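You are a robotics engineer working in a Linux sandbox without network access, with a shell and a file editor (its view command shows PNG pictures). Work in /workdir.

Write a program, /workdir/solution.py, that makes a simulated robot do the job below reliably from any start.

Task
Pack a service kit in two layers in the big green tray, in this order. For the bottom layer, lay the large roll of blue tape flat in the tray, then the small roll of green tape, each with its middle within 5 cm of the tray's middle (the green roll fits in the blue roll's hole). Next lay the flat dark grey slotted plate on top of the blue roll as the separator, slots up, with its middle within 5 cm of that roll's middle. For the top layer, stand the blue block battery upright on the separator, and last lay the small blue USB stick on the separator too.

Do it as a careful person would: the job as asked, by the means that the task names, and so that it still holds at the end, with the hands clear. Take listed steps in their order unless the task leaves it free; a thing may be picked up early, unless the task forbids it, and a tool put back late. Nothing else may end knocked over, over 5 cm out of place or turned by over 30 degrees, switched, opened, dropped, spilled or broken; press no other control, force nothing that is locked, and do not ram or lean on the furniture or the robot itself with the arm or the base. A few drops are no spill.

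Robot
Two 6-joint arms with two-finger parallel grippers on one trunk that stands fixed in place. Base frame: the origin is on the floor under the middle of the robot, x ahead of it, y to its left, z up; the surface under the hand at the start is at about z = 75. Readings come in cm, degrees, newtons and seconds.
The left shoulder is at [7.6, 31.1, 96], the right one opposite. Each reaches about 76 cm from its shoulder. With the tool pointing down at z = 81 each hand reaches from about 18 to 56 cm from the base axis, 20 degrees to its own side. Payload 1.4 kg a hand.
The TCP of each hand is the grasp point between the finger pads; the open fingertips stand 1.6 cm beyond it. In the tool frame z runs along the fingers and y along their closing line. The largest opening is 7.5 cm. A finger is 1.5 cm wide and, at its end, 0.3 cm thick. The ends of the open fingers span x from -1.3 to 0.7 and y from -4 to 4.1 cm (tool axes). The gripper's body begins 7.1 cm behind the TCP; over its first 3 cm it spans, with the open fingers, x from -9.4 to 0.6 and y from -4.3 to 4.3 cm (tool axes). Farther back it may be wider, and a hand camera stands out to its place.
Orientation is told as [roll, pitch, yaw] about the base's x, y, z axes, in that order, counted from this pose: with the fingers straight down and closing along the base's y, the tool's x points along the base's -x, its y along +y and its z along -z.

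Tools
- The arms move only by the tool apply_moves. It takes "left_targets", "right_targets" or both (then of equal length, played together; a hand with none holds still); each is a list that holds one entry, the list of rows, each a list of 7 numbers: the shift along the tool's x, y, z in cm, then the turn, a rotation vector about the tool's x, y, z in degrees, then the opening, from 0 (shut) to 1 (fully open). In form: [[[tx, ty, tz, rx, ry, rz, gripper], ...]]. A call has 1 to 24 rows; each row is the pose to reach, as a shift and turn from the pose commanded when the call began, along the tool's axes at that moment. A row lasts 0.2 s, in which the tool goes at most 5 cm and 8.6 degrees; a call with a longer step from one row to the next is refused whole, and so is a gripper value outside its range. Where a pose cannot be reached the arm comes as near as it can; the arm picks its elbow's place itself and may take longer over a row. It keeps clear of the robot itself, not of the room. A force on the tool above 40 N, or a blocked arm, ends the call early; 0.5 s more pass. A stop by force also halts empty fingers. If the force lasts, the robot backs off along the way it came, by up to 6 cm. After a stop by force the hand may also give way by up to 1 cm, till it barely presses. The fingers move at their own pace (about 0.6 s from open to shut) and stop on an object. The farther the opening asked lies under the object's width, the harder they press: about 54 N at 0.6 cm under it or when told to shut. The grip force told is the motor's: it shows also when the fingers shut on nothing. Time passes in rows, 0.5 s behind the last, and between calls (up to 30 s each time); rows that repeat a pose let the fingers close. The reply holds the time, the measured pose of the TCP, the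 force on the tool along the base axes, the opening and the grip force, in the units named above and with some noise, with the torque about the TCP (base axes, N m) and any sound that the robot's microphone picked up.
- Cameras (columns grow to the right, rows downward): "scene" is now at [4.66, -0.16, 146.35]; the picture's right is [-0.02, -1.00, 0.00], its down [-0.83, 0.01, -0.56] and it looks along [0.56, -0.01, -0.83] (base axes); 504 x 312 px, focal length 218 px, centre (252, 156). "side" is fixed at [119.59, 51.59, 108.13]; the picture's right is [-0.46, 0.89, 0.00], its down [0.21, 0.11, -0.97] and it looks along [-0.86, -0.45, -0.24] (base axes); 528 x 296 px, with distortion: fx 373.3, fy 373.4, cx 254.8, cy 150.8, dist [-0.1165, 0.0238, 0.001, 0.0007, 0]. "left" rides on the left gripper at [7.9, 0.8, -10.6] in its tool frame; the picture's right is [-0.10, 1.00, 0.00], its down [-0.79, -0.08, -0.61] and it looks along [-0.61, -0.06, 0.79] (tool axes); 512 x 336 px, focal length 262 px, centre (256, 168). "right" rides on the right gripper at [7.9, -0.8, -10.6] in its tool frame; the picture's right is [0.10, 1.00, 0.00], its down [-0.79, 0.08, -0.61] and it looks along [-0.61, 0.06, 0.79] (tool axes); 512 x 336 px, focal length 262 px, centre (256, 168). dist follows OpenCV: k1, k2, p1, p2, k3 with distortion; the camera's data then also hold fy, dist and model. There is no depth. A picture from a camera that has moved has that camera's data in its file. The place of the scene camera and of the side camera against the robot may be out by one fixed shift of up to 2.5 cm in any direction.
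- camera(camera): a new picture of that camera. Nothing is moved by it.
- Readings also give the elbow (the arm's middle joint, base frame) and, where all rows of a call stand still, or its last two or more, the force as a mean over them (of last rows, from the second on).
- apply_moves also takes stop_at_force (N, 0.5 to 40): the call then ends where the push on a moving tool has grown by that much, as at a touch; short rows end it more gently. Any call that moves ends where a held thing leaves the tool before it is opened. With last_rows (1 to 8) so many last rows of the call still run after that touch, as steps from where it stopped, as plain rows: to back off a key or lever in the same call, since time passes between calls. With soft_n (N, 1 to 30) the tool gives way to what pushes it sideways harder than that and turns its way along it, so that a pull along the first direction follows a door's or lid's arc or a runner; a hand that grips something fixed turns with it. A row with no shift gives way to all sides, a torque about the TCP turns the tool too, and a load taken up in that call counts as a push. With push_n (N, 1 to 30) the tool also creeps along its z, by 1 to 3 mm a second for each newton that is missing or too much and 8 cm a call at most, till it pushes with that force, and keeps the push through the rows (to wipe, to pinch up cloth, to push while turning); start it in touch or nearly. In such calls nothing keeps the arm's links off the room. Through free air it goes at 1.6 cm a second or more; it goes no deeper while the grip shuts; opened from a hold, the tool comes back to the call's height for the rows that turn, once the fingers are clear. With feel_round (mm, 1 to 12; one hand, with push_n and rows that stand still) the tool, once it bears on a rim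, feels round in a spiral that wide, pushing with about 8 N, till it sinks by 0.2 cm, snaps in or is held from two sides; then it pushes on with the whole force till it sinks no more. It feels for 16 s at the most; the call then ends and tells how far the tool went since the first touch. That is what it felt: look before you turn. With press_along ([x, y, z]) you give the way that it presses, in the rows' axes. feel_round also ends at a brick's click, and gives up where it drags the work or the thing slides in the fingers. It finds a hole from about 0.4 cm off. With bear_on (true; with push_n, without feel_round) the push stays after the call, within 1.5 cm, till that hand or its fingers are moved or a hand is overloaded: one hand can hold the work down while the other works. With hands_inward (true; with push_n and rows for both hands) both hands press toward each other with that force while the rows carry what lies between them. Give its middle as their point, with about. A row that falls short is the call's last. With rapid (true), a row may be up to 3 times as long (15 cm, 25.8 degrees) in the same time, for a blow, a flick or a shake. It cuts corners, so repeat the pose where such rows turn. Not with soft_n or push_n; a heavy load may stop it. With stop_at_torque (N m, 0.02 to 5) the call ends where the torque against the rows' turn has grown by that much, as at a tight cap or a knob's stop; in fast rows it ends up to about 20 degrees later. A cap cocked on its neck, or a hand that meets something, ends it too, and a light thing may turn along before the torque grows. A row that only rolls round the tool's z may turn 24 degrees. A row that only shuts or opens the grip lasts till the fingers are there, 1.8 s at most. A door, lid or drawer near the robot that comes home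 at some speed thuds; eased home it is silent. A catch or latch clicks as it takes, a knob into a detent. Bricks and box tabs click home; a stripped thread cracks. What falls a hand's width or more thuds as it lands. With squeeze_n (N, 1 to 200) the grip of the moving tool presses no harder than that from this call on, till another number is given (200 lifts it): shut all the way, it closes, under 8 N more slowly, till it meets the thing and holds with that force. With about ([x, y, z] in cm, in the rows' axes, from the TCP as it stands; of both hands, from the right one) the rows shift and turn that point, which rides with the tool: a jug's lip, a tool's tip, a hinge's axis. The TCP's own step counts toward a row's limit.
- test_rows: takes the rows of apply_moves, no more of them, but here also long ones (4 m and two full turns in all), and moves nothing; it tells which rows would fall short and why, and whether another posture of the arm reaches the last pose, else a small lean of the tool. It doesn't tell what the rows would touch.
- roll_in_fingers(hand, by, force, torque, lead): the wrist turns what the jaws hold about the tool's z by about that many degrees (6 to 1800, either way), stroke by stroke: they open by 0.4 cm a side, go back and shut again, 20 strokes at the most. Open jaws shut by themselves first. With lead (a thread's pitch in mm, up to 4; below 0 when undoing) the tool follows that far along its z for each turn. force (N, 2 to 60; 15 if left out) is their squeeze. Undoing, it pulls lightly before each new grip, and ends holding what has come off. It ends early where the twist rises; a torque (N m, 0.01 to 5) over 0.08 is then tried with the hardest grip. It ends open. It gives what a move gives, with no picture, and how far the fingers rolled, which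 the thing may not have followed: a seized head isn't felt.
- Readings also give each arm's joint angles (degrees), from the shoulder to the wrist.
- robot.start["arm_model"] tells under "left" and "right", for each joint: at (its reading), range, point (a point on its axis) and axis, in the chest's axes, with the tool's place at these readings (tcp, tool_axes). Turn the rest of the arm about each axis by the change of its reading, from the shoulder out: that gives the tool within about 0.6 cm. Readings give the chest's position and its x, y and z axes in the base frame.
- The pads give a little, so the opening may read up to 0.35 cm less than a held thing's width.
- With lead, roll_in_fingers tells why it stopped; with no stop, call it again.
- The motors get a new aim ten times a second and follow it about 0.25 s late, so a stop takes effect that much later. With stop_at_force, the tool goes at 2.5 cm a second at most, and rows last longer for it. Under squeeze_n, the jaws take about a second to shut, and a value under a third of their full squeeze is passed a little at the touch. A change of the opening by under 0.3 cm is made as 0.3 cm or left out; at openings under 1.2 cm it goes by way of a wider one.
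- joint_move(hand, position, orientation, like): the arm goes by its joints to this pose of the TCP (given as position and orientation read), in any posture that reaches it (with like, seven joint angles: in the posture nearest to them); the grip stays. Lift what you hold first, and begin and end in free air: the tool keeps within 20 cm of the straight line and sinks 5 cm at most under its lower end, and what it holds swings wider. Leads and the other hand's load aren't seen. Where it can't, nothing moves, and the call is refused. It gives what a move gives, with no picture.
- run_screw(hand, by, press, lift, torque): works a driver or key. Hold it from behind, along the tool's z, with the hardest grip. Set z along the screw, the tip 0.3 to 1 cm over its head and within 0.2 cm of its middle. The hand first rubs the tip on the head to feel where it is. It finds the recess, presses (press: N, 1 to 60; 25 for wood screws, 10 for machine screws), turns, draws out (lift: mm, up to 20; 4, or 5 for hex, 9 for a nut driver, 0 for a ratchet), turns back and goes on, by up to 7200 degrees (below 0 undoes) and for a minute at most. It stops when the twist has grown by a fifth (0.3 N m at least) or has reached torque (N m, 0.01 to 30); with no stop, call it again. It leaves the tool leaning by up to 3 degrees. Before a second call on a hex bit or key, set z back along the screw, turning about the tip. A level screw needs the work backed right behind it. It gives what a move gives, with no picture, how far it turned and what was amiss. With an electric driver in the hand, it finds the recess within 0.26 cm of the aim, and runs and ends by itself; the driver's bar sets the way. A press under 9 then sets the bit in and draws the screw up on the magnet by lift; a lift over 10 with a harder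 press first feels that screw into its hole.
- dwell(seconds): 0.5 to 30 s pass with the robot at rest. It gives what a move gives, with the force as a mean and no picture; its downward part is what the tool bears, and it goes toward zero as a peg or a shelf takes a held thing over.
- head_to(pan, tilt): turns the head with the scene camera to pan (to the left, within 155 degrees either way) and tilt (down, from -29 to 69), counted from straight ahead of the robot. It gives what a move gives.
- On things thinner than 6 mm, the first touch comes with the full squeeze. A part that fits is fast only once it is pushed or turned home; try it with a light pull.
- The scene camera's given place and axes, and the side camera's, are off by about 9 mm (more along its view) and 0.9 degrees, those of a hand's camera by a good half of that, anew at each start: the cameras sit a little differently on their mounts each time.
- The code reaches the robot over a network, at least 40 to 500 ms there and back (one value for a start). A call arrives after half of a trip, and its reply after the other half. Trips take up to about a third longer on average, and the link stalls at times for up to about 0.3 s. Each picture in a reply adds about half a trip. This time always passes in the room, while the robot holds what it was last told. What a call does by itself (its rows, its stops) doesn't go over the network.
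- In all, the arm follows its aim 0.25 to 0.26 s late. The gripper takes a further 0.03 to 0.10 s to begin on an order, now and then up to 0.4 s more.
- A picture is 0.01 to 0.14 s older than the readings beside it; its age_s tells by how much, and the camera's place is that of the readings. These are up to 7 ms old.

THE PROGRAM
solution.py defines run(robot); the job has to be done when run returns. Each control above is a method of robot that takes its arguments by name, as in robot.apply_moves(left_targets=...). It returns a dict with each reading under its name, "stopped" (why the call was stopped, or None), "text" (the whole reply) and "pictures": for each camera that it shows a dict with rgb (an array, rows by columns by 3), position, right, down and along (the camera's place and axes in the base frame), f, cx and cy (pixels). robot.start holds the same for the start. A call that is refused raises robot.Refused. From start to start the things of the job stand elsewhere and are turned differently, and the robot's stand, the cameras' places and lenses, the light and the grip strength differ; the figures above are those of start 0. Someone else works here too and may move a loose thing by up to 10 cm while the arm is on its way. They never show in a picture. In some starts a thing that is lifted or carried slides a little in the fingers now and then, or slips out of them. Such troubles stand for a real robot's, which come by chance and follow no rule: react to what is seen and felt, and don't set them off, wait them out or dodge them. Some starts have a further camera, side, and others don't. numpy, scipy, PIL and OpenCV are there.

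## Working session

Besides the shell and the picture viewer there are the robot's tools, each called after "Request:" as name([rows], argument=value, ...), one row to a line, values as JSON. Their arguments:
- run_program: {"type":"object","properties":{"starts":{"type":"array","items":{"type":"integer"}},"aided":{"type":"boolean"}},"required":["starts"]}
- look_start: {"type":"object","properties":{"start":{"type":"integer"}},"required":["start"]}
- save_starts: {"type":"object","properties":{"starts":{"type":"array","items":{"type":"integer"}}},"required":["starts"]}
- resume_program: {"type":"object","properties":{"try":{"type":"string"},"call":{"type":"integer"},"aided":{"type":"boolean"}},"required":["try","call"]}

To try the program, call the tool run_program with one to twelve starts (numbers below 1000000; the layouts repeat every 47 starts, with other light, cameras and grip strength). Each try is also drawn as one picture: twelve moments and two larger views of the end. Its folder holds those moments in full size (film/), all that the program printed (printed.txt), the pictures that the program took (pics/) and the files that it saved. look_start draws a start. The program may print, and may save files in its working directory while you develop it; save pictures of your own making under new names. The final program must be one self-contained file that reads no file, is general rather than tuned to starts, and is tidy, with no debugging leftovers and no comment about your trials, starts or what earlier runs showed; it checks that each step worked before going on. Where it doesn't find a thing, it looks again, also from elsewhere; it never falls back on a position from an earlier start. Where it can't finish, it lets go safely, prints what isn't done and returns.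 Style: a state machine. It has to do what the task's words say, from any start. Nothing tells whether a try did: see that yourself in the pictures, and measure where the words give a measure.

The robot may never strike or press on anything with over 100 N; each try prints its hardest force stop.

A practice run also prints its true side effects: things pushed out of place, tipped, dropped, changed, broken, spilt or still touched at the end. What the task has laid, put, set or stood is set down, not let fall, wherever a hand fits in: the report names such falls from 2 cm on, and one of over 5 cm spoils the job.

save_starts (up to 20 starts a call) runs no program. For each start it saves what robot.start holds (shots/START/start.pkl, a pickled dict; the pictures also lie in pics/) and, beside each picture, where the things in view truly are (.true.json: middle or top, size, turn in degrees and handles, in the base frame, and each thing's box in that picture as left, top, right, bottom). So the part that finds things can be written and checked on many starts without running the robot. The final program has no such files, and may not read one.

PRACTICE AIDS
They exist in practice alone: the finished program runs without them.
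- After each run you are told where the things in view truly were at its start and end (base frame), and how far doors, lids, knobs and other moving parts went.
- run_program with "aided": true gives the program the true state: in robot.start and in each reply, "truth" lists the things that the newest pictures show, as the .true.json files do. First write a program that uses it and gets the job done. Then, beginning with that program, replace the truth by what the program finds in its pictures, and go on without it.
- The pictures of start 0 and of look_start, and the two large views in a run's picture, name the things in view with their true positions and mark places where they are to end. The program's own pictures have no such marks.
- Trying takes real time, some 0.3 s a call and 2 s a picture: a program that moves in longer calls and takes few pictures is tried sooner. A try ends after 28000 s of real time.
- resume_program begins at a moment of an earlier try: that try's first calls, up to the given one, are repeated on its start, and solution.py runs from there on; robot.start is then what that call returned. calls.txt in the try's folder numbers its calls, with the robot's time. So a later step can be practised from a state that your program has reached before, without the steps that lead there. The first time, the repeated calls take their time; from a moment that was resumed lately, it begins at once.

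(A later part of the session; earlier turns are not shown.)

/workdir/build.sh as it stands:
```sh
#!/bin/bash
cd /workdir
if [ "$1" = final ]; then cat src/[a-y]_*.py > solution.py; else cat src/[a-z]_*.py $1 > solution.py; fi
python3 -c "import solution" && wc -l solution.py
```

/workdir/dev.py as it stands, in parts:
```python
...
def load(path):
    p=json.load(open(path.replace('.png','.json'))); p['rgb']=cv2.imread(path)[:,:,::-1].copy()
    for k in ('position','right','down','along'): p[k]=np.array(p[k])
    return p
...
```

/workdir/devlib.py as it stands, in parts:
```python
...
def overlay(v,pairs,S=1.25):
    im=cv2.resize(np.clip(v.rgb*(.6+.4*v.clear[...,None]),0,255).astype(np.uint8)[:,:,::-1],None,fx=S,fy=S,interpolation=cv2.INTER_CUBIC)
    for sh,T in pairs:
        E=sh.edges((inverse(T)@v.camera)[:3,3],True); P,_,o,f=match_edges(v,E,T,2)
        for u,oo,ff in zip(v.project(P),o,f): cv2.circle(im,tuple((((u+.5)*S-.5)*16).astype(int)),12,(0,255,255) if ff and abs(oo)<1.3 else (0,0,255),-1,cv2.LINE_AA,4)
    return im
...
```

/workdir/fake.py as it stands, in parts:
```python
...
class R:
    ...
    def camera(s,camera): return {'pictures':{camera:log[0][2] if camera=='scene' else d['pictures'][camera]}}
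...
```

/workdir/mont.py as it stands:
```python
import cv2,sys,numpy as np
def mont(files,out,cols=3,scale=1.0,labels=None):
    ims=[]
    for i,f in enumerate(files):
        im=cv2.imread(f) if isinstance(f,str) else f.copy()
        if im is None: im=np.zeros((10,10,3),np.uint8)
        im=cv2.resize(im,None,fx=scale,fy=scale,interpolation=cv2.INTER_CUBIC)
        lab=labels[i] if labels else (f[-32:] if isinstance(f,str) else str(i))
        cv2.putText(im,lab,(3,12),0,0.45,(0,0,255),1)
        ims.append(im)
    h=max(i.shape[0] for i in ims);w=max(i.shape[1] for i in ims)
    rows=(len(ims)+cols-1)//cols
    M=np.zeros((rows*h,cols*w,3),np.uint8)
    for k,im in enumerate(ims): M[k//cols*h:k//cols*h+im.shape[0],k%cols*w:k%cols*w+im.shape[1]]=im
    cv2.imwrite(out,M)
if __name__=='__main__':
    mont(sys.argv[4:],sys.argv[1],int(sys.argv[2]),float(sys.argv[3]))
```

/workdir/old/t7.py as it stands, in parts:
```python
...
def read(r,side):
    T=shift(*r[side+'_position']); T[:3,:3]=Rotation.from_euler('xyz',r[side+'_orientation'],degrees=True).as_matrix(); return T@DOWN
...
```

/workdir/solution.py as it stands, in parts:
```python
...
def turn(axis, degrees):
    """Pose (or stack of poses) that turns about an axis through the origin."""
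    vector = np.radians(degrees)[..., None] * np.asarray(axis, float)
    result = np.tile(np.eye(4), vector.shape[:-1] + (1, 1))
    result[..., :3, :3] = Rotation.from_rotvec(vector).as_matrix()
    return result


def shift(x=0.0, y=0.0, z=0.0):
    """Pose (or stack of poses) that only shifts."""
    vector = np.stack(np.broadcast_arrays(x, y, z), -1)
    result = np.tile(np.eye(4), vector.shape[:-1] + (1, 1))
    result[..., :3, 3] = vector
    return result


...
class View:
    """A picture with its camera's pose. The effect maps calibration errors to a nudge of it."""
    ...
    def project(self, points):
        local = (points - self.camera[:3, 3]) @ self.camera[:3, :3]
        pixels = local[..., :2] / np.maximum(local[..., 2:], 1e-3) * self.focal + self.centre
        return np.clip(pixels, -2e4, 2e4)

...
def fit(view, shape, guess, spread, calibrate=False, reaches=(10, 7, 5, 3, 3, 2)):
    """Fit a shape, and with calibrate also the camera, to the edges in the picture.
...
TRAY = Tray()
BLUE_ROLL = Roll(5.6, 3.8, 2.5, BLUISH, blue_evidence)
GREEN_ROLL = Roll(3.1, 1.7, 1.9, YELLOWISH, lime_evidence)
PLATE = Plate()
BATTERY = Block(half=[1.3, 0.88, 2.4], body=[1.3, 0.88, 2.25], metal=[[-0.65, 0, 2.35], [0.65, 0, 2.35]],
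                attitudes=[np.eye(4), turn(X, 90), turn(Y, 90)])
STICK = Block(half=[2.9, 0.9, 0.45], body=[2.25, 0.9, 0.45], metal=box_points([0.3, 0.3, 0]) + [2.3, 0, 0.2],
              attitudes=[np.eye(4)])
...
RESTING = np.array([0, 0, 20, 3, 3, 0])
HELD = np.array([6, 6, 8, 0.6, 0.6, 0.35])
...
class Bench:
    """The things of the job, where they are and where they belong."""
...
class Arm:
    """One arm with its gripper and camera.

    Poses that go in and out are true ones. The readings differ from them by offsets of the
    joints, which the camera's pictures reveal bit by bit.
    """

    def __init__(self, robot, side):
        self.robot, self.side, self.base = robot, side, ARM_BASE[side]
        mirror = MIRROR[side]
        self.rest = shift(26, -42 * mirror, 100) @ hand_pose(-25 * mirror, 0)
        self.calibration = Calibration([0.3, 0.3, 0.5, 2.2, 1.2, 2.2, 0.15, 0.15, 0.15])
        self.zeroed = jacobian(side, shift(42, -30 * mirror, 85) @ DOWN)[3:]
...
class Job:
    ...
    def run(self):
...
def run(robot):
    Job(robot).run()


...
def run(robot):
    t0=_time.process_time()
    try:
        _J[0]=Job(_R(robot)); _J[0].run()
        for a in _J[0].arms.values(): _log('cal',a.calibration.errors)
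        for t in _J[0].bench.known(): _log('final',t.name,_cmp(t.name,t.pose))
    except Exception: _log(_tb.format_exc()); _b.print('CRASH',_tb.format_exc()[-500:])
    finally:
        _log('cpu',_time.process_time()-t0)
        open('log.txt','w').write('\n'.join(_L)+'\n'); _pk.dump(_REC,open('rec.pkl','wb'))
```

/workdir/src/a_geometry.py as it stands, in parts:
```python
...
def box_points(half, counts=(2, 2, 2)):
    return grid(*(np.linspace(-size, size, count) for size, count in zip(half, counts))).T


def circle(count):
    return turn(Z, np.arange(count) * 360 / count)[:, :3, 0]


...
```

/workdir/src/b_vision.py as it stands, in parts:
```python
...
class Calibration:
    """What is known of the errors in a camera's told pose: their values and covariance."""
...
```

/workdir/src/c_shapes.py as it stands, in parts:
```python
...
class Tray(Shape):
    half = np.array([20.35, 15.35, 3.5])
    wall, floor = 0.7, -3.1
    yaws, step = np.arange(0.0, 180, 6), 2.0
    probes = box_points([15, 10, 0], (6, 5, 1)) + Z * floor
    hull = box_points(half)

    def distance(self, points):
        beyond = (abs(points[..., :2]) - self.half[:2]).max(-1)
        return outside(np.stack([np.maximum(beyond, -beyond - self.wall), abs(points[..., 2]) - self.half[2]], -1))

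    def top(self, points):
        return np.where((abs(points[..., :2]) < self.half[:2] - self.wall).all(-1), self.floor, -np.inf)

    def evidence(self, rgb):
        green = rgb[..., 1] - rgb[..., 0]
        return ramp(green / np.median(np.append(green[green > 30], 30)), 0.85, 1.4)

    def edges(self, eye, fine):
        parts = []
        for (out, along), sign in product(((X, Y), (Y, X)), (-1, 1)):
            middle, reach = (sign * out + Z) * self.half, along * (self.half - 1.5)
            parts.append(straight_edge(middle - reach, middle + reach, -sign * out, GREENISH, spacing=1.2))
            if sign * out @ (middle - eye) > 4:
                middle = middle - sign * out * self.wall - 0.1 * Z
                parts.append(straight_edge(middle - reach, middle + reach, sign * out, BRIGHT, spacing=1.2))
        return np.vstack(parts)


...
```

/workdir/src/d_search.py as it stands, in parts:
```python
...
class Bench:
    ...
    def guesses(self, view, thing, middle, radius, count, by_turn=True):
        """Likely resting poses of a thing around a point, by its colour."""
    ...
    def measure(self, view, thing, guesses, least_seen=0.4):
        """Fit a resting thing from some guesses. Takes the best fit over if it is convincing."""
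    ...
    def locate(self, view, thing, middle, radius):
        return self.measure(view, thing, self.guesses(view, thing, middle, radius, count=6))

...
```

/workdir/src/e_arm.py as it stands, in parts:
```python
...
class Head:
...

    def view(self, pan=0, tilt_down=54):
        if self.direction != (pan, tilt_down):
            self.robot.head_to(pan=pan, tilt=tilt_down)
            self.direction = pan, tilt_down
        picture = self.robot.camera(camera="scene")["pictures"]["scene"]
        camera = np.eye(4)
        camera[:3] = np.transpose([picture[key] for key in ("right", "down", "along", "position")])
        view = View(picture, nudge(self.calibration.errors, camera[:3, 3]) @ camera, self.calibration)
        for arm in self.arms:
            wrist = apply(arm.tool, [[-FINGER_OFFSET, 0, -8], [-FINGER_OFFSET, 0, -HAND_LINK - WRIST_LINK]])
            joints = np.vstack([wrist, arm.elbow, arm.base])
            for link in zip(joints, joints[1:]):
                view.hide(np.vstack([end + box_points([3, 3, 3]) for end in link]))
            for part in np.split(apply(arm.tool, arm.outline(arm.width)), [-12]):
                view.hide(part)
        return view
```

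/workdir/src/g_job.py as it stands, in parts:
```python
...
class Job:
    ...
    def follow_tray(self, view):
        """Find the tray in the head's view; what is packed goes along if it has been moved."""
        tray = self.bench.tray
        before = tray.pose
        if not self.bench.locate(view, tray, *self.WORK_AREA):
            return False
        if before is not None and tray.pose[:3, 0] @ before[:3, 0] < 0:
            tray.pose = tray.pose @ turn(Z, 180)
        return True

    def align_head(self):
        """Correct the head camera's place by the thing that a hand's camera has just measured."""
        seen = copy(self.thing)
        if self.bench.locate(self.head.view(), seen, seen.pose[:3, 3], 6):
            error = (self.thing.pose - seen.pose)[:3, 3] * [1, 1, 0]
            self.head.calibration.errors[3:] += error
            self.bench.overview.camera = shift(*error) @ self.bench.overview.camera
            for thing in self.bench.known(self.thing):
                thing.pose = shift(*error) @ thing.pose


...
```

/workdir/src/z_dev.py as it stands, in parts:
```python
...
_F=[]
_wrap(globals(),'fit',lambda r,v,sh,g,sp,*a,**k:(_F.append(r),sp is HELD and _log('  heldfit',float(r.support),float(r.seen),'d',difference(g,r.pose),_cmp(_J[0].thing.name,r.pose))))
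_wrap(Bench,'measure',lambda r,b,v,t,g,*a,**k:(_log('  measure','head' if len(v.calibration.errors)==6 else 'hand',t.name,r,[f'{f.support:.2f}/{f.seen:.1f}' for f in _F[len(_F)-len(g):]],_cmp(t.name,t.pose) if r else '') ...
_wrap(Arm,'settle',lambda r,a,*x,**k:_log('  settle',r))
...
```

```bash
cd /workdir && cut -c1-230 runs/005_start0/log.txt | sed "s/'//g"
```

```text
[0] SURVEY blue roll
[4]   measure head green tray True [0.56/1.0, 1.00/1.0, 1.00/1.0, 0.19/1.0, 0.40/1.0, 1.00/1.0] [41.26 13.02 78.5 ] yaw 84 tilt 0 ERR [-3.74 -1.48 -0.  ] yaw -0 truetilt 0
[4]   measure head blue roll True [1.00/1.0, 0.51/1.0, 0.41/1.0, 0.47/1.0, 0.50/1.0, 0.41/1.0] [48.32 46.12 76.25] yaw 0 tilt 0 ERR [-3.98 -1.38  0.05] yaw 169 truetilt 0
[4]   measure head green roll True [0.95/1.0, 0.16/1.0, 0.34/1.0] [36.35 41.13 75.95] yaw 0 tilt 0 ERR [-3.95 -1.37  0.05] yaw 85 truetilt 0
[4]   measure head slotted plate True [0.98/1.0, 0.98/1.0, 0.98/1.0, 0.98/1.0, 0.98/1.0, 0.98/1.0] [ 33.96 -23.9   75.5 ] yaw 98 tilt 0 ERR [-3.64 -1.5   0.  ] yaw 1 truetilt 0
[4] INSPECT blue roll
[6]   measure hand blue roll True [1.00/1.0] [52.3  47.43 76.25] yaw -0 tilt 0 ERR [ 0.   -0.07  0.05] yaw 169 truetilt 0
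[7]   measure head blue roll True [1.00/0.8, 1.00/0.8] [48.41 45.77 76.25] yaw 0 tilt 0 ERR [-3.89 -1.73  0.05] yaw 169 truetilt 0
[7] PLAN blue roll
[7]   plan left cost 0.04 lean 15.00 w 1.80 open 4.40 skew 0.00 q [-15.03  55.18  70.45  40.03  90.17  -0.15] [ 30.96  37.53 102.33  25.87  88.86  -5.06] place [-2.04  1.44 -1.85]
[7] GRASP blue roll
[10]   measure hand blue roll True [1.00/0.5] [46.24 49.58 76.25] yaw -0 tilt 0 ERR [ 0.04 -0.22  0.05] yaw 170 truetilt 0
[10] PRINT blue roll, grasp: it is no longer where it was
[10] RECOVER blue roll
[11]   grip 6.01 6.00
[11] SURVEY blue roll
[14]   measure head green tray True [1.00/1.0, 1.00/1.0, 0.52/1.0, 1.00/1.0, 1.00/1.0, 1.00/1.0] [45.04 14.71 78.5 ] yaw 84 tilt 0 ERR [0.04 0.21 0.  ] yaw -0 truetilt 0
[14]   measure head blue roll True [0.97/1.0, 0.38/1.0, 0.51/1.0, 0.53/1.0, 0.45/1.0, 0.44/1.0] [46.1  50.2  76.25] yaw 0 tilt 0 ERR [-0.1   0.4   0.05] yaw 170 truetilt 0
[14]   measure head green roll True [1.00/1.0, 0.24/1.0, 1.00/1.0, 0.38/1.0] [40.12 42.6  75.95] yaw 0 tilt 0 ERR [-0.18  0.1   0.05] yaw 85 truetilt 0
[14]   measure head slotted plate True [0.99/1.0, 0.99/1.0, 0.99/1.0, 0.99/1.0, 0.99/1.0, 0.99/1.0] [ 37.63 -22.49  75.5 ] yaw 98 tilt 0 ERR [ 0.03 -0.09 -0.  ] yaw 1 truetilt 0
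[14] INSPECT blue roll
[16]   grip 7.50 7.51
[17]   measure hand blue roll True [0.99/1.0, 0.11/0.5] [46.19 49.83 76.25] yaw 0 tilt 0 ERR [-0.01  0.03  0.05] yaw 170 truetilt 0
[18]   measure head blue roll True [0.96/0.8, 0.27/1.0, 0.96/0.8] [45.93 49.92 76.25] yaw 0 tilt 0 ERR [-0.27  0.12  0.05] yaw 170 truetilt 0
[18] PLAN blue roll
[18]   plan left cost 0.04 lean 15.00 w 1.80 open 4.40 skew 0.00 q [-32.1   45.55  88.56  31.69  89.59  -1.54] [17.93 38.93 99.63 27.25 89.29 -2.66] place [-2.04  1.44 -1.85]
[18] GRASP blue roll
[21]   measure hand blue roll True [1.00/0.9] [46.2  49.94 76.25] yaw 0 tilt 0 ERR [-0.    0.14  0.05] yaw 170 truetilt 0
[22]   settle [ 0.02  0.03 -0.01]
[23]   settle [0.15 0.09 0.04]
[24]   grip 0.00 1.74
[24] CARRY blue roll
[27] SET_DOWN blue roll
[28]   heldfit 1.00 0.70 d [-0.53 -0.27  0.02 -0.06  0.1   0.02] [43.59 13.   79.56] yaw -51 tilt 1 ERR [-0.01 -0.2  -0.04] yaw 172 truetilt 1
[33]   settle [-0.08  0.02  0.18]
[39]   touch [-0.01 -0.47 -0.19  0.04 -0.01  0.06]
[40]   grip 3.34 3.36
[41]   settle [-0.01 -0.    0.74]
[41] VERIFY blue roll
[44]   grip 7.50 7.48
[45]   measure hand blue roll True [1.00/1.0, 0.07/0.5, 0.04/0.5] [43.63 12.72 76.65] yaw 0 tilt 0 ERR [-0.07 -0.18  0.05] yaw -137 truetilt 0
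[45] SURVEY blue roll
[47]   measure head green tray True [0.54/1.0, 1.00/1.0, 1.00/1.0, 1.00/1.0, 0.12/1.0, 1.00/1.0] [45.05 14.79 78.5 ] yaw 84 tilt 0 ERR [0.05 0.29 0.  ] yaw -0 truetilt 0
[47]   measure head green roll True [0.96/1.0, 0.18/1.0] [40.05 42.82 75.95] yaw 0 tilt 0 ERR [-0.15  0.52  0.05] yaw 83 truetilt 0
[47]   measure head slotted plate True [0.98/1.0, 0.98/1.0, 0.98/1.0, 0.98/1.0, 0.98/1.0, 0.98/1.0] [ 37.89 -22.13  75.5 ] yaw 98 tilt 0 ERR [ 0.29  0.27 -0.  ] yaw 1 truetilt 0
[47] INSPECT green roll
[49]   measure hand green roll True [0.95/1.0, 0.06/1.0, 0.06/1.0, 0.06/1.0] [40.13 42.28 75.95] yaw -0 tilt 0 ERR [-0.07 -0.02  0.05] yaw 83 truetilt 0
[49] PLAN green roll
[49]   plan left cost 0.11 lean 15.00 w 1.40 open 3.00 skew 0.00 q [-23.27  30.17 116.12  19.61  91.84   6.61] [ 21.3   38.41 100.49  26.98  91.73   6.2 ] place [ 0.   0.  -0.3]
[49] GRASP green roll
[52]   measure hand green roll True [0.96/1.0] [40.05 42.5  75.95] yaw -0 tilt 0 ERR [-0.15  0.2   0.05] yaw 83 truetilt 0
[54]   settle [0.17 0.09 0.26]
[56]   settle [-0.09 -0.08  0.02]
[57]   grip 0.00 1.42
[57] CARRY green roll
[60] SET_DOWN green roll
[61]   heldfit 0.82 0.64 d [-0.85  0.36 -0.02 -0.08  0.1   0.  ] [43.8  12.91 81.87] yaw -45 tilt 1 ERR [-0.1  -0.19 -0.03] yaw 83 truetilt 1
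[61]   measure hand blue roll True [0.98/0.6] [43.67 12.71 76.65] yaw -0 tilt 0 ERR [-0.03 -0.19  0.05] yaw -137 truetilt 0
[62]   settle [ 0.09 -0.03  0.04]
[63]   settle [-0.03  0.05 -0.05]
[64]   settle [-0.02  0.02  0.01]
[68]   touch [ 0.04 -0.14  0.17  0.04 -0.06 -0.01]
[69]   grip 2.12 2.12
[70]   settle [ 0.58 -0.23  1.36]
[70] VERIFY green roll
[73]   grip 7.50 7.51
[74]   measure hand green roll True [0.86/1.0, 0.21/1.0] [43.33 12.56 76.35] yaw 0 tilt 0 ERR [-0.07 -0.14  0.05] yaw 126 truetilt 0
[74] SURVEY green roll
[76]   measure head green tray True [0.15/1.0, 0.45/1.0, 1.00/1.0, 1.00/1.0, 0.17/1.0, 1.00/1.0] [45.03 15.15 78.5 ] yaw 84 tilt 0 ERR [0.03 0.65 0.  ] yaw -0 truetilt 0
[76]   measure head slotted plate True [0.98/1.0, 0.98/1.0, 0.99/1.0, 0.98/1.0, 0.99/1.0, 0.98/1.0] [ 37.81 -21.71  75.5 ] yaw 98 tilt 0 ERR [ 0.21  0.69 -0.  ] yaw 1 truetilt 0
[76] INSPECT slotted plate
[78]   measure hand slotted plate True [1.00/0.8, 0.73/0.7, 0.80/0.9, 0.15/0.9, 0.18/0.9, 0.48/0.9] [ 37.66 -22.42  75.5 ] yaw 97 tilt 0 ERR [ 0.06 -0.02 -0.  ] yaw -0 truetilt 0
[78] PLAN slotted plate
[78]   plan right cost 4.73 lean 25.00 w 4.80 open 6.70 skew 0.00 q [  7.66  28.39 120.94  30.    65.64 -89.43] [50.02 64.51 48.02 43.55 98.99 18.  ] place [0.   0.   1.75]
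[78] GRASP slotted plate
[81]   measure hand slotted plate True [0.88/0.8] [ 37.57 -22.4   75.5 ] yaw 98 tilt 0 ERR [-0.03  0.    0.  ] yaw 1 truetilt 0
[82]   settle [ 0.06 -0.03 -0.14]
[83]   settle [ 0.02 -0.07  0.06]
[87]   touch [ 0.07  0.05  0.17 -0.08  0.04  0.  ]
[88]   grip 0.00 4.78
[88] CARRY slotted plate
[91] SET_DOWN slotted plate
[92]   heldfit 0.91 0.80 d [ 0.    0.3  -0.06  0.02  0.    0.  ] [43.56 12.45 80.51] yaw 30 tilt 1 ERR [-0.44  0.45  0.51] yaw 0 truetilt 2
[95]   settle [ 0.05  0.06 -0.  ]
[98]   touch [-0.01  0.05 -0.18 -0.05 -0.05  0.57]
[99]   grip 6.38 6.38
[100]   settle [ 0.04 -0.02  0.98]
[100] VERIFY slotted plate
[103]   grip 7.50 7.48
[104]   measure hand slotted plate True [0.98/1.0, 0.21/1.0, 0.40/1.0, 0.60/1.0, 0.15/1.0, 0.17/1.0] [43.81 12.56 78.4 ] yaw 31 tilt 0 ERR [-0.29  0.36  0.  ] yaw 2 truetilt 0
[104] SURVEY slotted plate
[106]   measure head green tray False [0.11/1.0, 0.11/1.0, 0.16/1.0, 0.15/1.0, 0.09/1.0, 0.23/1.0] 
[106] PRINT battery, survey: the tray is not to be seen
[106] RECOVER battery
[107]   grip 7.50 7.48
[107] SURVEY battery
[108]   measure head green tray False [0.10/1.0, 0.12/1.0, 0.16/1.0, 0.06/1.0, 0.16/1.0, 0.23/1.0] 
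[108] PRINT battery, survey: the tray is not to be seen
[108] RECOVER battery
[109]   grip 7.50 7.48
[109] FINISH battery
[109] PRINT Not done: the battery is not packed.
[109] PRINT Not done: the USB stick is not packed.
[109] cal [ 0.03  0.08  0.3  -1.06 -0.03 -0.11  0.01 -0.01 -0.17]
[109] cal [-0.    0.53  0.2   0.3  -1.16 -2.55  0.   -0.   -0.  ]
[109] final green tray [45.03 15.15 78.5 ] yaw 84 tilt 0 ERR [0.03 0.65 0.  ] yaw -0 truetilt 0
[109] final blue roll [43.67 12.71 76.65] yaw -0 tilt 0 ERR [-0.03 -0.29  0.05] yaw -137 truetilt 0
[109] final green roll [43.33 12.56 76.35] yaw 0 tilt 0 ERR [-0.07 -0.14  0.05] yaw 126 truetilt 0
[109] final slotted plate [43.81 12.56 78.4 ] yaw 31 tilt 0 ERR [-0.29  0.36  0.  ] yaw 2 truetilt 0
[109] cpu 5.92
```

```bash
cd /workdir && cat > ed.py <<'EOF'
import glob
def rep(a,b,n=1):
    hits=[f for f in sorted(glob.glob('/workdir/src/*.py')) if a in open(f).read()]
    assert hits, 'NOT FOUND: '+a[:80]
    tot=sum(open(f).read().count(a) for f in hits); assert n==0 or tot==n,(tot,a[:80])
    for f in hits:
        s=open(f).read().replace(a,b); open(f,'w').write(s)
def between(a,b,new):
    hits=[f for f in sorted(glob.glob('/workdir/src/*.py')) if a in open(f).read()]; assert len(hits)==1,(hits,a)
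    s=open(hits[0]).read(); assert s.count(a)==1,a; i=s.index(a); j=s.index(b,i+len(a)) if b else len(s); open(hits[0],'w').write(s[:i]+new+s[j:])
EOF
python3 - <<'EOF'
from ed import *
rep('''    probes = box_points([15, 10, 0], (6, 5, 1)) + Z * floor
''','''    probes = np.clip(1.5 * circle(30), -1, 1) * [16, 11, 0] + Z * floor
''')
rep('''        if not self.bench.locate(view, tray, *self.WORK_AREA):
            return False
''','''        guesses = self.bench.guesses(view, tray, *self.WORK_AREA, count=12)
        if not self.bench.measure(view, tray, guesses + [before] * (before is not None)):
            return False
''')
rep('''            self.head.calibration.errors[3:] += error
''','''            self.head.align(error)
''')
rep('''    def view(self, pan=0, tilt_down=54):''','''    def align(self, error):
        """Shift the camera by its last unknown error, and keep it there."""
        errors = self.calibration.errors + np.r_[0, 0, 0, error]
        self.calibration = Calibration(np.full(6, 0.01))
        self.calibration.errors = errors

    def view(self, pan=0, tilt_down=54):''')
rep("""[f'{f.support:.2f}/{f.seen:.1f}' for f in _F[len(_F)-len(g):]]""","""' '.join(f'{f.support:.2f}/{f.seen:.1f}' for f in sorted(_F[len(_F)-len(g):],key=lambda f:-f.support)[:3])""")
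EOF
./build.sh
cat > lg.sh <<'EOF'
#!/bin/bash
# lg.sh run start from-pattern [to-pattern]
sed -n "/$3/,/${4:-^NEVER}/p" runs/$1_start$2/log.txt | grep -v "measure head.*True\|grip 7.50" | sed 's/  */ /g' | cut -c1-210
EOF
chmod +x lg.sh
```

```text
1210 solution.py
```

Request:
run_program(starts=[0,1,2,7], aided=true)

```text
start 0: the program ran to its end; ended at 237 s after 139 calls; force stops 0; side effects: none; picture: runs/006_start0/film.png
truly, at the start (base frame, cm): masking tape middle [52.3, 47.5, 76.2], turned -169.0 degrees; pass crate top [45.0, 14.5, 75.4], turned 84.0 degrees; insulating tape middle [40.3, 42.5, 75.9], turned -85.0 degrees; memory tray middle [37.6, -22.4, 75.5], turned 97.0 degrees; block battery middle [52.6, -27.1, 77.4], turned 144.0 degrees; usb stick middle [65.0, -21.8, 75.4], turned 137.0 degrees; pass tray middle [45.0, 14.5, 78.5], turned 84.0 degrees; bench brush middle [60.0, -33.0, 76.7], turned -90.0 degrees
truly, at the end (base frame, cm): masking tape middle [43.7, 12.7, 76.6], turned 142.0 degrees; pass crate top [45.0, 14.5, 75.4], turned 84.0 degrees; insulating tape middle [43.4, 12.4, 76.3], turned -131.0 degrees; memory tray middle [44.3, 12.2, 78.4], turned 29.0 degrees; block battery middle [44.7, 14.4, 81.3], turned -150.0 degrees; usb stick middle [65.0, -21.8, 75.4], turned 137.0 degrees; pass tray middle [45.0, 14.5, 78.5], turned 84.0 degrees; bench brush middle [60.0, -33.0, 76.7], turned -90.0 degrees; lot book middle [60.5, -47.0, 75.3], turned -90.0 degrees
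USB stick, grasp: it is no longer where it was
USB stick, grasp: it is no longer where it was
Not done: the USB stick is not packed.

start 1: the program ran to its end; ended at 237 s after 149 calls; force stops 0; side effects: none; picture: runs/006_start1/film.png
truly, at the start (base frame, cm): masking tape middle [54.4, 27.2, 76.2], turned 92.0 degrees; pass crate top [48.5, -1.9, 75.4], turned -95.0 degrees; insulating tape middle [40.3, 29.0, 75.9], turned 29.0 degrees; memory tray middle [38.4, -44.3, 75.5], turned -177.0 degrees; block battery middle [63.2, -35.1, 77.4], turned -131.0 degrees; usb stick middle [69.3, -27.9, 75.4], turned -118.0 degrees; pass tray middle [48.5, -1.9, 78.5], turned -95.0 degrees; bench brush middle [60.0, -43.0, 76.7], turned -90.0 degrees
truly, at the end (base frame, cm): masking tape middle [47.5, -2.0, 76.6], turned 72.0 degrees; pass crate top [48.5, -1.9, 75.4], turned -95.0 degrees; insulating tape middle [47.7, -1.7, 76.3], turned -32.0 degrees; memory tray middle [47.7, -2.7, 78.4], turned -150.0 degrees; block battery middle [50.9, -2.4, 81.3], turned -60.0 degrees; usb stick middle [69.3, -27.9, 75.4], turned -118.0 degrees; bench brush middle [60.0, -43.0, 76.7], turned -90.0 degrees; lot book middle [60.5, -57.0, 75.3], turned -90.0 degrees
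truly, parts that move: parts scale tare button slides from 0 (shut) to 2 (open) mm: -0 at the start, -0 to -0 on the way, -0 at the end
base not seen
battery, grasp: it is no longer where it was
USB stick, grasp: it is no longer where it was
USB stick, grasp: it is no longer where it was
Not done: the USB stick is not packed.

start 2: the program ran to its end; ended at 225 s after 142 calls; force stops 0; side effects: none; picture: runs/006_start2/film.png
truly, at the start (base frame, cm): masking tape middle [71.8, 30.5, 76.2], turned -115.0 degrees; pass crate top [48.1, 3.7, 75.4], turned -8.0 degrees; insulating tape middle [43.3, 33.9, 75.9], turned 29.0 degrees; memory tray middle [42.8, -23.3, 75.5], turned 88.0 degrees; block battery middle [56.7, -35.1, 77.4], turned 127.0 degrees; usb stick middle [73.7, -20.7, 75.4], turned 179.0 degrees; pass tray middle [48.1, 3.7, 78.5], turned -8.0 degrees
truly, at the end (base frame, cm): masking tape middle [46.2, 1.9, 76.6], turned -144.0 degrees; pass crate top [48.1, 3.7, 75.4], turned -8.0 degrees; insulating tape middle [46.1, 1.4, 76.3], turned -16.0 degrees; memory tray middle [46.8, 1.2, 78.4], turned 52.0 degrees; block battery middle [47.4, 4.8, 81.3], turned -129.0 degrees; usb stick middle [73.7, -20.7, 75.4], turned 179.0 degrees
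truly, parts that move: parts scale tare button slides from 0 (shut) to 2 (open) mm: -0 at the start, -0 to -0 on the way, -0 at the end
green roll, grasp: it is no longer where it was
USB stick, plan: there is no way to grip it
Not done: the USB stick is not packed.

start 7: the program ran to its end; ended at 113 s after 77 calls; force stops 0; side effects: none; picture: runs/006_start7/film.png
truly, at the start (base frame, cm): masking tape middle [52.0, 32.2, 76.2], turned -136.0 degrees; pass crate top [45.8, 0.6, 75.4], turned 179.0 degrees; insulating tape middle [33.2, 24.4, 75.9], turned -38.0 degrees; memory tray middle [38.4, -36.7, 75.5], turned 135.0 degrees; block battery middle [56.4, -23.0, 77.4], turned -100.0 degrees; usb stick middle [59.9, -22.6, 75.4], turned -88.0 degrees; pass tray middle [45.8, 0.6, 78.5], turned 179.0 degrees; bench brush middle [60.0, -43.0, 76.7], turned -90.0 degrees
truly, at the end (base frame, cm): masking tape middle [45.6, 0.5, 76.6], turned 175.0 degrees; pass crate top [45.8, 0.6, 75.4], turned 179.0 degrees; insulating tape middle [45.7, 0.9, 76.3], turned -68.0 degrees; memory tray middle [38.4, -36.7, 75.5], turned 135.0 degrees; block battery middle [56.4, -23.0, 77.4], turned -100.0 degrees; usb stick middle [59.9, -22.6, 75.4], turned -88.0 degrees; bench brush middle [60.0, -43.0, 76.7], turned -90.0 degrees; lot book middle [60.5, -57.0, 75.3], turned -90.0 degrees
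truly, parts that move: parts scale tare button slides from 0 (shut) to 2 (open) mm: -0 at the start, -0 to -0 on the way, -0 at the end
green roll, verify: it is not where it was set down
green roll, inspect: it is not to be found
Not done: the green roll is not packed.
Not done: the slotted plate is not packed.
Not done: the battery is not packed.
Not done: the USB stick is not packed.
```

```bash
cd /workdir && ./lg.sh 006 0 "INSPECT battery" FINISH; echo; ./lg.sh 006 1 "SET_DOWN green" VERIFY | head -4; ./lg.sh 006 1 "INSPECT battery" FINISH | grep -v "settle\|SURVEY\|RECOVER\|PRINT"; echo; ./lg.sh 006 2 "INSPECT USB" FINISH | head -4; grep cal runs/006_start2/log.txt; echo; ./lg.sh 006 7 "VERIFY green" FINISH | head -5; for s in 0 1 2; do ./lg.sh 006 $s "SET_DOWN slot" VERIFY | grep "held\|touch"; done
```

```text
[90] INSPECT battery
[92] measure hand battery True 1.00/1.0 1.00/1.0 0.62/1.0 [ 52.47 -26.95 77.4 ] yaw 151 tilt 0 ERR [-0.13 0.15 -0. ] yaw 7 truetilt 0
[92] PLAN battery
[92] plan right cost 2.61 lean 35.00 w 1.76 open 4.36 skew 0.00 q [ 8.56 36.52 104.66 8.87 111.71 34.86] [ 51.84 57.83 56.05 31.94 102.92 19.78] place [1.5 1.75 2.9 ]
[92] GRASP battery
[95] measure hand battery True 0.71/0.8 [ 51.84 -26.74 77.4 ] yaw 151 tilt 0 ERR [-0.76 0.36 0. ] yaw 7 truetilt 0
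[96] settle [-0.02 0.09 0.26]
[97] settle [ 0.02 0.07 -0.1 ]
[98] grip 0.00 1.65
[98] CARRY battery
[101] SET_DOWN battery
[102] heldfit 0.95 0.64 d [-3.66 6.49 -0.18 0.38 0.2 -1.09] [44.86 14.9 83.34] yaw -149 tilt 7 ERR [-0.44 0.1 0.34] yaw 2 truetilt 8
[102] measure hand slotted plate True 0.98/0.5 [44.05 12.38 78.4 ] yaw 31 tilt 0 ERR [-0.25 0.18 0. ] yaw 2 truetilt 0
[107] settle [0.15 0.2 0.32]
[110] touch [-0.59 0.47 0.11 -0.08 -0.26 0.22]
[111] grip 3.22 3.22
[112] settle [-0.05 -0.17 0.75]
[112] VERIFY battery
[116] measure hand battery True 1.00/1.0 1.00/1.0 0.62/1.0 [44.56 14.61 81.3 ] yaw 32 tilt 0 ERR [-0.14 0.21 0. ] yaw -178 truetilt 0
[116] SURVEY battery
[119] INSPECT USB stick
[121] measure hand USB stick False 0.50/1.0 0.38/1.0 0.36/1.0 
[121] INSPECT USB stick
[124] measure hand USB stick True 0.70/1.0 0.64/1.0 0.64/1.0 [ 64.83 -21.7 75.45] yaw 137 tilt 0 ERR [-0.17 0.1 0.05] yaw -0 truetilt 0
[124] PLAN USB stick
[124] plan right cost 2.99 lean 30.00 w 1.80 open 6.60 skew 24.00 q [ 10.7 69.17 46.45 36.58 105.61 28.27] [ 48.91 51.88 71.32 26.9 100.3 17.96] place [-1.5 -1.75 0.95]
[124] GRASP USB stick
[127] measure hand USB stick False 0.52/1.0 
[127] PRINT USB stick, grasp: it is no longer where it was
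[127] RECOVER USB stick
[128] SURVEY USB stick
[131] INSPECT USB stick
[133] measure hand USB stick True 0.70/1.0 0.68/1.0 0.64/1.0 [ 64.85 -21.69 75.45] yaw 138 tilt 0 ERR [-0.15 0.11 0.05] yaw 1 truetilt 0
[133] PLAN USB stick
[133] plan right cost 2.97 lean 30.00 w 1.80 open 6.60 skew 24.00 q [ 10.6 68.9 47.05 35.94 104.96 26.94] [ 48.91 51.88 71.32 26.9 100.3 17.96] place [-1.5 -1.75 0.95]
[133] GRASP USB stick
[136] measure hand USB stick False 0.50/1.0 
[136] PRINT USB stick, grasp: it is no longer where it was
[136] RECOVER USB stick
[137] FINISH USB stick

[44] SET_DOWN green roll
[45] heldfit 0.86 0.69 d [ 0.59 -0.64 0.01 -0.1 -0.04 -0.01] [47.64 -2.07 81.41] yaw -59 tilt 1 ERR [ 0.24 -0.67 0.21] yaw -29 truetilt 2
[45] measure hand blue roll False 0.59/0.6 
[45] PRINT base not seen
[92] INSPECT battery
[94] measure hand battery True 0.65/0.8 0.60/0.9 0.50/0.7 [ 63.43 -35.24 77.4 ] yaw 89 tilt 0 ERR [ 0.23 -0.14 0. ] yaw -140 truetilt 0
[94] PLAN battery
[94] plan right cost 1.49 lean 25.00 w 2.60 open 5.20 skew 0.00 q [-6.06 62.76 52.34 37.45 86.89 -2.46] [32.04 47.32 72.3 32.84 89.31 2.74] place [ 3. -1.75 2.9 ]
[94] GRASP battery
[97] measure hand battery False 0.53/1.0 
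[98] grip 6.78 6.80
[101] INSPECT battery
[104] measure hand battery True 0.98/1.0 0.97/1.0 0.78/1.0 [ 63.5 -35.1 77.4] yaw 53 tilt 0 ERR [ 0.3 0. -0. ] yaw -176 truetilt 0
[104] PLAN battery
[104] plan right cost 1.89 lean 27.50 w 2.60 open 5.20 skew 0.00 q [ -3.38 63.28 51.5 39.15 103.69 32.31] [32.05 45.23 76.77 27.97 89.34 2.73] place [ 3. -1.75 2.9 ]
[104] GRASP battery
[107] measure hand battery True 0.95/1.0 [ 63.28 -35.26 77.4 ] yaw 53 tilt 0 ERR [ 0.08 -0.16 0. ] yaw -176 truetilt 0
[113] grip 0.00 2.59
[113] CARRY battery
[116] SET_DOWN battery
[117] heldfit 0.93 0.69 d [ 1.51 -3.44 -0.85 -0.16 -0.17 -0.06] [51.23 -2.32 84.06] yaw 120 tilt 4 ERR [0.23 0.08 0.16] yaw -178 truetilt 1
[117] measure hand slotted plate True 0.98/0.5 [48. -2.65 78.4 ] yaw 32 tilt 0 ERR [0.3 0.05 0. ] yaw -178 truetilt 0
[122] touch [-0.06 0.08 0.02 0.02 0.07 0.25]
[123] grip 4.16 4.18
[124] VERIFY battery
[128] measure hand battery True 1.00/1.0 0.92/1.0 0.67/1.0 [51.21 -1.97 81.3 ] yaw 122 tilt 0 ERR [0.31 0.43 0. ] yaw -178 truetilt 0
[130] INSPECT USB stick
[132] measure hand USB stick False 0.54/1.0 0.42/1.0 0.42/1.0 
[132] INSPECT USB stick
[134] measure hand USB stick True 0.78/1.0 0.76/1.0 0.72/1.0 [ 69.68 -27.84 75.45] yaw -115 tilt 0 ERR [0.38 0.06 0.05] yaw 3 truetilt 0
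[134] PLAN USB stick
[134] plan right cost 4.68 lean 42.50 w 1.80 open 6.60 skew 24.00 q [ -4.04 74.68 39.72 30.09 60.44 -33.9 ] [ 31.04 31.09 116.03 -12.3 88.27 1.83] place [-1.5 -1.75 0.95]
[134] GRASP USB stick
[137] measure hand USB stick False 0.46/1.0 
[141] INSPECT USB stick
[143] measure hand USB stick True 0.80/1.0 0.72/1.0 0.68/1.0 [ 69.44 -27.48 75.45] yaw -113 tilt 0 ERR [0.14 0.42 0.05] yaw 5 truetilt 0
[143] PLAN USB stick
[143] plan right cost 4.91 lean 45.00 w 1.80 open 6.60 skew 24.00 q [ -4.39 72.37 45.53 25.34 57.73 -34.84] [ 31.01 30.64 118.79 -17.12 88.21 1.85] place [-1.5 -1.75 0.95]
[143] GRASP USB stick
[146] measure hand USB stick False 0.32/1.0 
[147] FINISH USB stick

[138] INSPECT USB stick
[140] measure hand USB stick True 0.66/1.0 0.62/1.0 0.54/1.0 [48.66 6.13 79.35] yaw 42 tilt 0 ERR [-25.04 26.83 3.95] yaw -137 truetilt 0
[140] PLAN USB stick
[140] plan none
[142] cal [ 0.01  0.1   0.17  2.38  1.79 -0.92  0.   -0.   -0.05]
[142] cal [-0.    0.99  0.71 -1.19 -0.34 -2.63 -0.   -0.   -0.  ]

[64] VERIFY green roll
[68] measure hand green roll False 0.24/1.0 
[68] PRINT green roll, verify: it is not where it was set down
[68] RECOVER green roll
[69] SURVEY green roll
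[77] heldfit 0.91 0.80 d [-0.69 -0.08 -0.01 -0.02 -0.02 -0. ] [43.53 12.24 81.11] yaw 30 tilt 1 ERR [-0.47 0.44 0.51] yaw 0 truetilt 2
[81] touch [ 0.95 -0.85 -0.12 0.13 0.29 0.57]
[77] heldfit 0.95 0.74 d [ 0.11 0.03 -0.23 -0.02 -0.02 -0.01] [47.7 -2.59 80.35] yaw 30 tilt 1 ERR [0.2 0.41 0.25] yaw 180 truetilt 1
[84] touch [ 0.6 -0.46 0.11 0.06 0.07 0.27]
[97] heldfit 0.91 0.77 d [-0.16 0.21 0.1 0. -0.02 -0.06] [46.36 1.54 80.07] yaw 52 tilt 2 ERR [-0.14 0.44 0.37] yaw 0 truetilt 2
[101] touch [ 0.38 -0.5 0.12 0.05 0.04 0.49]
```

```bash
cd /workdir && python3 - <<'EOF'
from ed import *
rep('''_F=[]
''','''_F=[]; _DS=[]
def _keep(kind,v,name,g):
    _DS.append(dict(n=_N[0],kind=kind,name=name,camera=v.camera.copy(),effect=v.effect,pivot=v.pivot,doubt=v.calibration.doubt.copy(),clear=np.packbits(v.clear),guesses=list(g),truth=dict(_TR),tool=_J[0].arm.tool,known={t.name:(t.pose,t.packed,t.handled) for t in [_J[0].bench.tray]+_J[0].bench.kit}))
def _before(c,n,before):
    g=getattr(c,n) if isinstance(c,type) else c[n]
    def f(*a,**k):
        before(*a,**k); return g(*a,**k)
    setattr(c,n,f) if isinstance(c,type) else c.__setitem__(n,f)
_before(Bench,'measure',lambda b,v,t,g,*a,**k:_keep('rest',v,t.name,g))
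_before(globals(),'fit',lambda v,sh,g,sp,*a,**k:sp is HELD and _keep('held',v,_J[0].thing.name,[g]))
''')
rep("_pk.dump(_REC,open('rec.pkl','wb'))","_pk.dump(_REC,open('rec.pkl','wb')); _pk.dump(_DS,open('ds.pkl','wb'))")
EOF
./build.sh
cat > replay.py <<'EOF'
import sys,pickle,os,shutil
import solution as S
d=os.path.abspath(sys.argv[1]); rec=pickle.load(open(d+'/rec.pkl','rb'))
class R:
    class Refused(Exception): pass
    start=rec[0][2]; i=0
    def __getattr__(s,n):
        def f(**k):
            R.i+=1; assert rec[R.i][0]==n,(R.i,n,rec[R.i][0]); return rec[R.i][2]
        return f
os.makedirs('/tmp/rp',exist_ok=True); os.chdir('/tmp/rp'); S.run(R())
if len(sys.argv)>2: shutil.copy('ds.pkl',d)
EOF
for s in 0 1 2 7; do python3 replay.py runs/006_start$s copy | grep CRASH; done
cat >> devlib.py <<'EOF'
SHAPE={'blue roll':BLUE_ROLL,'green roll':GREEN_ROLL,'slotted plate':PLATE,'green tray':TRAY,'battery':BATTERY,'USB stick':STICK}
def items(pattern,name=None,kind=None,cam='hand',ns=None):
    for d in sorted(glob.glob('runs/'+pattern)):
        try: ds=pickle.load(open(d+'/ds.pkl','rb'))
        except FileNotFoundError: continue
        rec=pickle.load(open(d+'/rec.pkl','rb')); last=None
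        for e in ds:
            if (name and e['name']!=name) or (kind and e['kind']!=kind) or (cam and (cam=='head')!=(len(e['doubt'])==6)) or (ns and e['n'] not in ns) or last==(e['n'],e['name'],e['kind']): continue
            last=(e['n'],e['name'],e['kind']); k=e['n']
            while not rec[k][2].get('pictures'): k-=1
            pic=list(rec[k][2]['pictures'].values())[0]; c=Calibration(np.ones(len(e['doubt']))); c.doubt=e['doubt']; c.drift*=0
            v=View(pic,e['camera'],c,e['effect'],e['pivot']); v.clear=np.unpackbits(e['clear'])[:v.clear.size].reshape(v.clear.shape).copy()
            t=e['truth'].get(e['name']); e=dict(e,view=v,tag=f"{d[5:].replace('_start','.')}#{e['n']}",true=shift(*t['centre'])@turn(Z,t['yaw']) if t else None)
            b=Bench()
            for th in [b.tray]+b.kit: th.pose,th.packed,th.handled=e['known'][th.name]
            e['bench']=b; e['thing']=[th for th in [b.tray]+b.kit if th.name==e['name']][0]
            yield e
def zoom(v,sh,T,R=60,S=3):
    im=overlay(v,[(sh,T)],S); u=(np.clip(v.project(T[:3,3]),0,[511,335])*S).astype(int); r=int(R*S)
    return np.ascontiguousarray(np.pad(im,((r,r),(r,r),(0,0)))[u[1]:u[1]+2*r,u[0]:u[0]+2*r])
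EOF
cat > t4.py <<'EOF'
exec(open('devlib.py').read())
ims=[];lab=[]
for name,pat in(('USB stick','006_start[01]'),('battery','006_start[01]')):
    for e in items(pat,name):
        if e['n'] in(133,136,141,143,146,104,116,128): continue
        sh=SHAPE[name]; v=e['view']; f=max([fit(v,sh,g,RESTING if e['kind']=='rest' else HELD) for g in e['guesses']],key=lambda f:f.support); ims.append(zoom(v,sh,f.pose,55,2.8)); lab.append(e['tag'])
for pat,n,name in(('006_start7',68,'green roll'),('006_start1',45,'blue roll')):
    for e in items(pat,name,ns=[n]): ims.append(zoom(e['view'],SHAPE[name],e['true'],154,1)); lab.append(e['tag'])
for e in list(items('006_start2','green roll'))[1:2]: ims.append(zoom(e['view'],GREEN_ROLL,e['guesses'][0],154,1)); lab.append(e['tag'])
mont(ims,'v/a.png',6,1,lab)
EOF
python3 t4.py
```

```text
1219 solution.py
```

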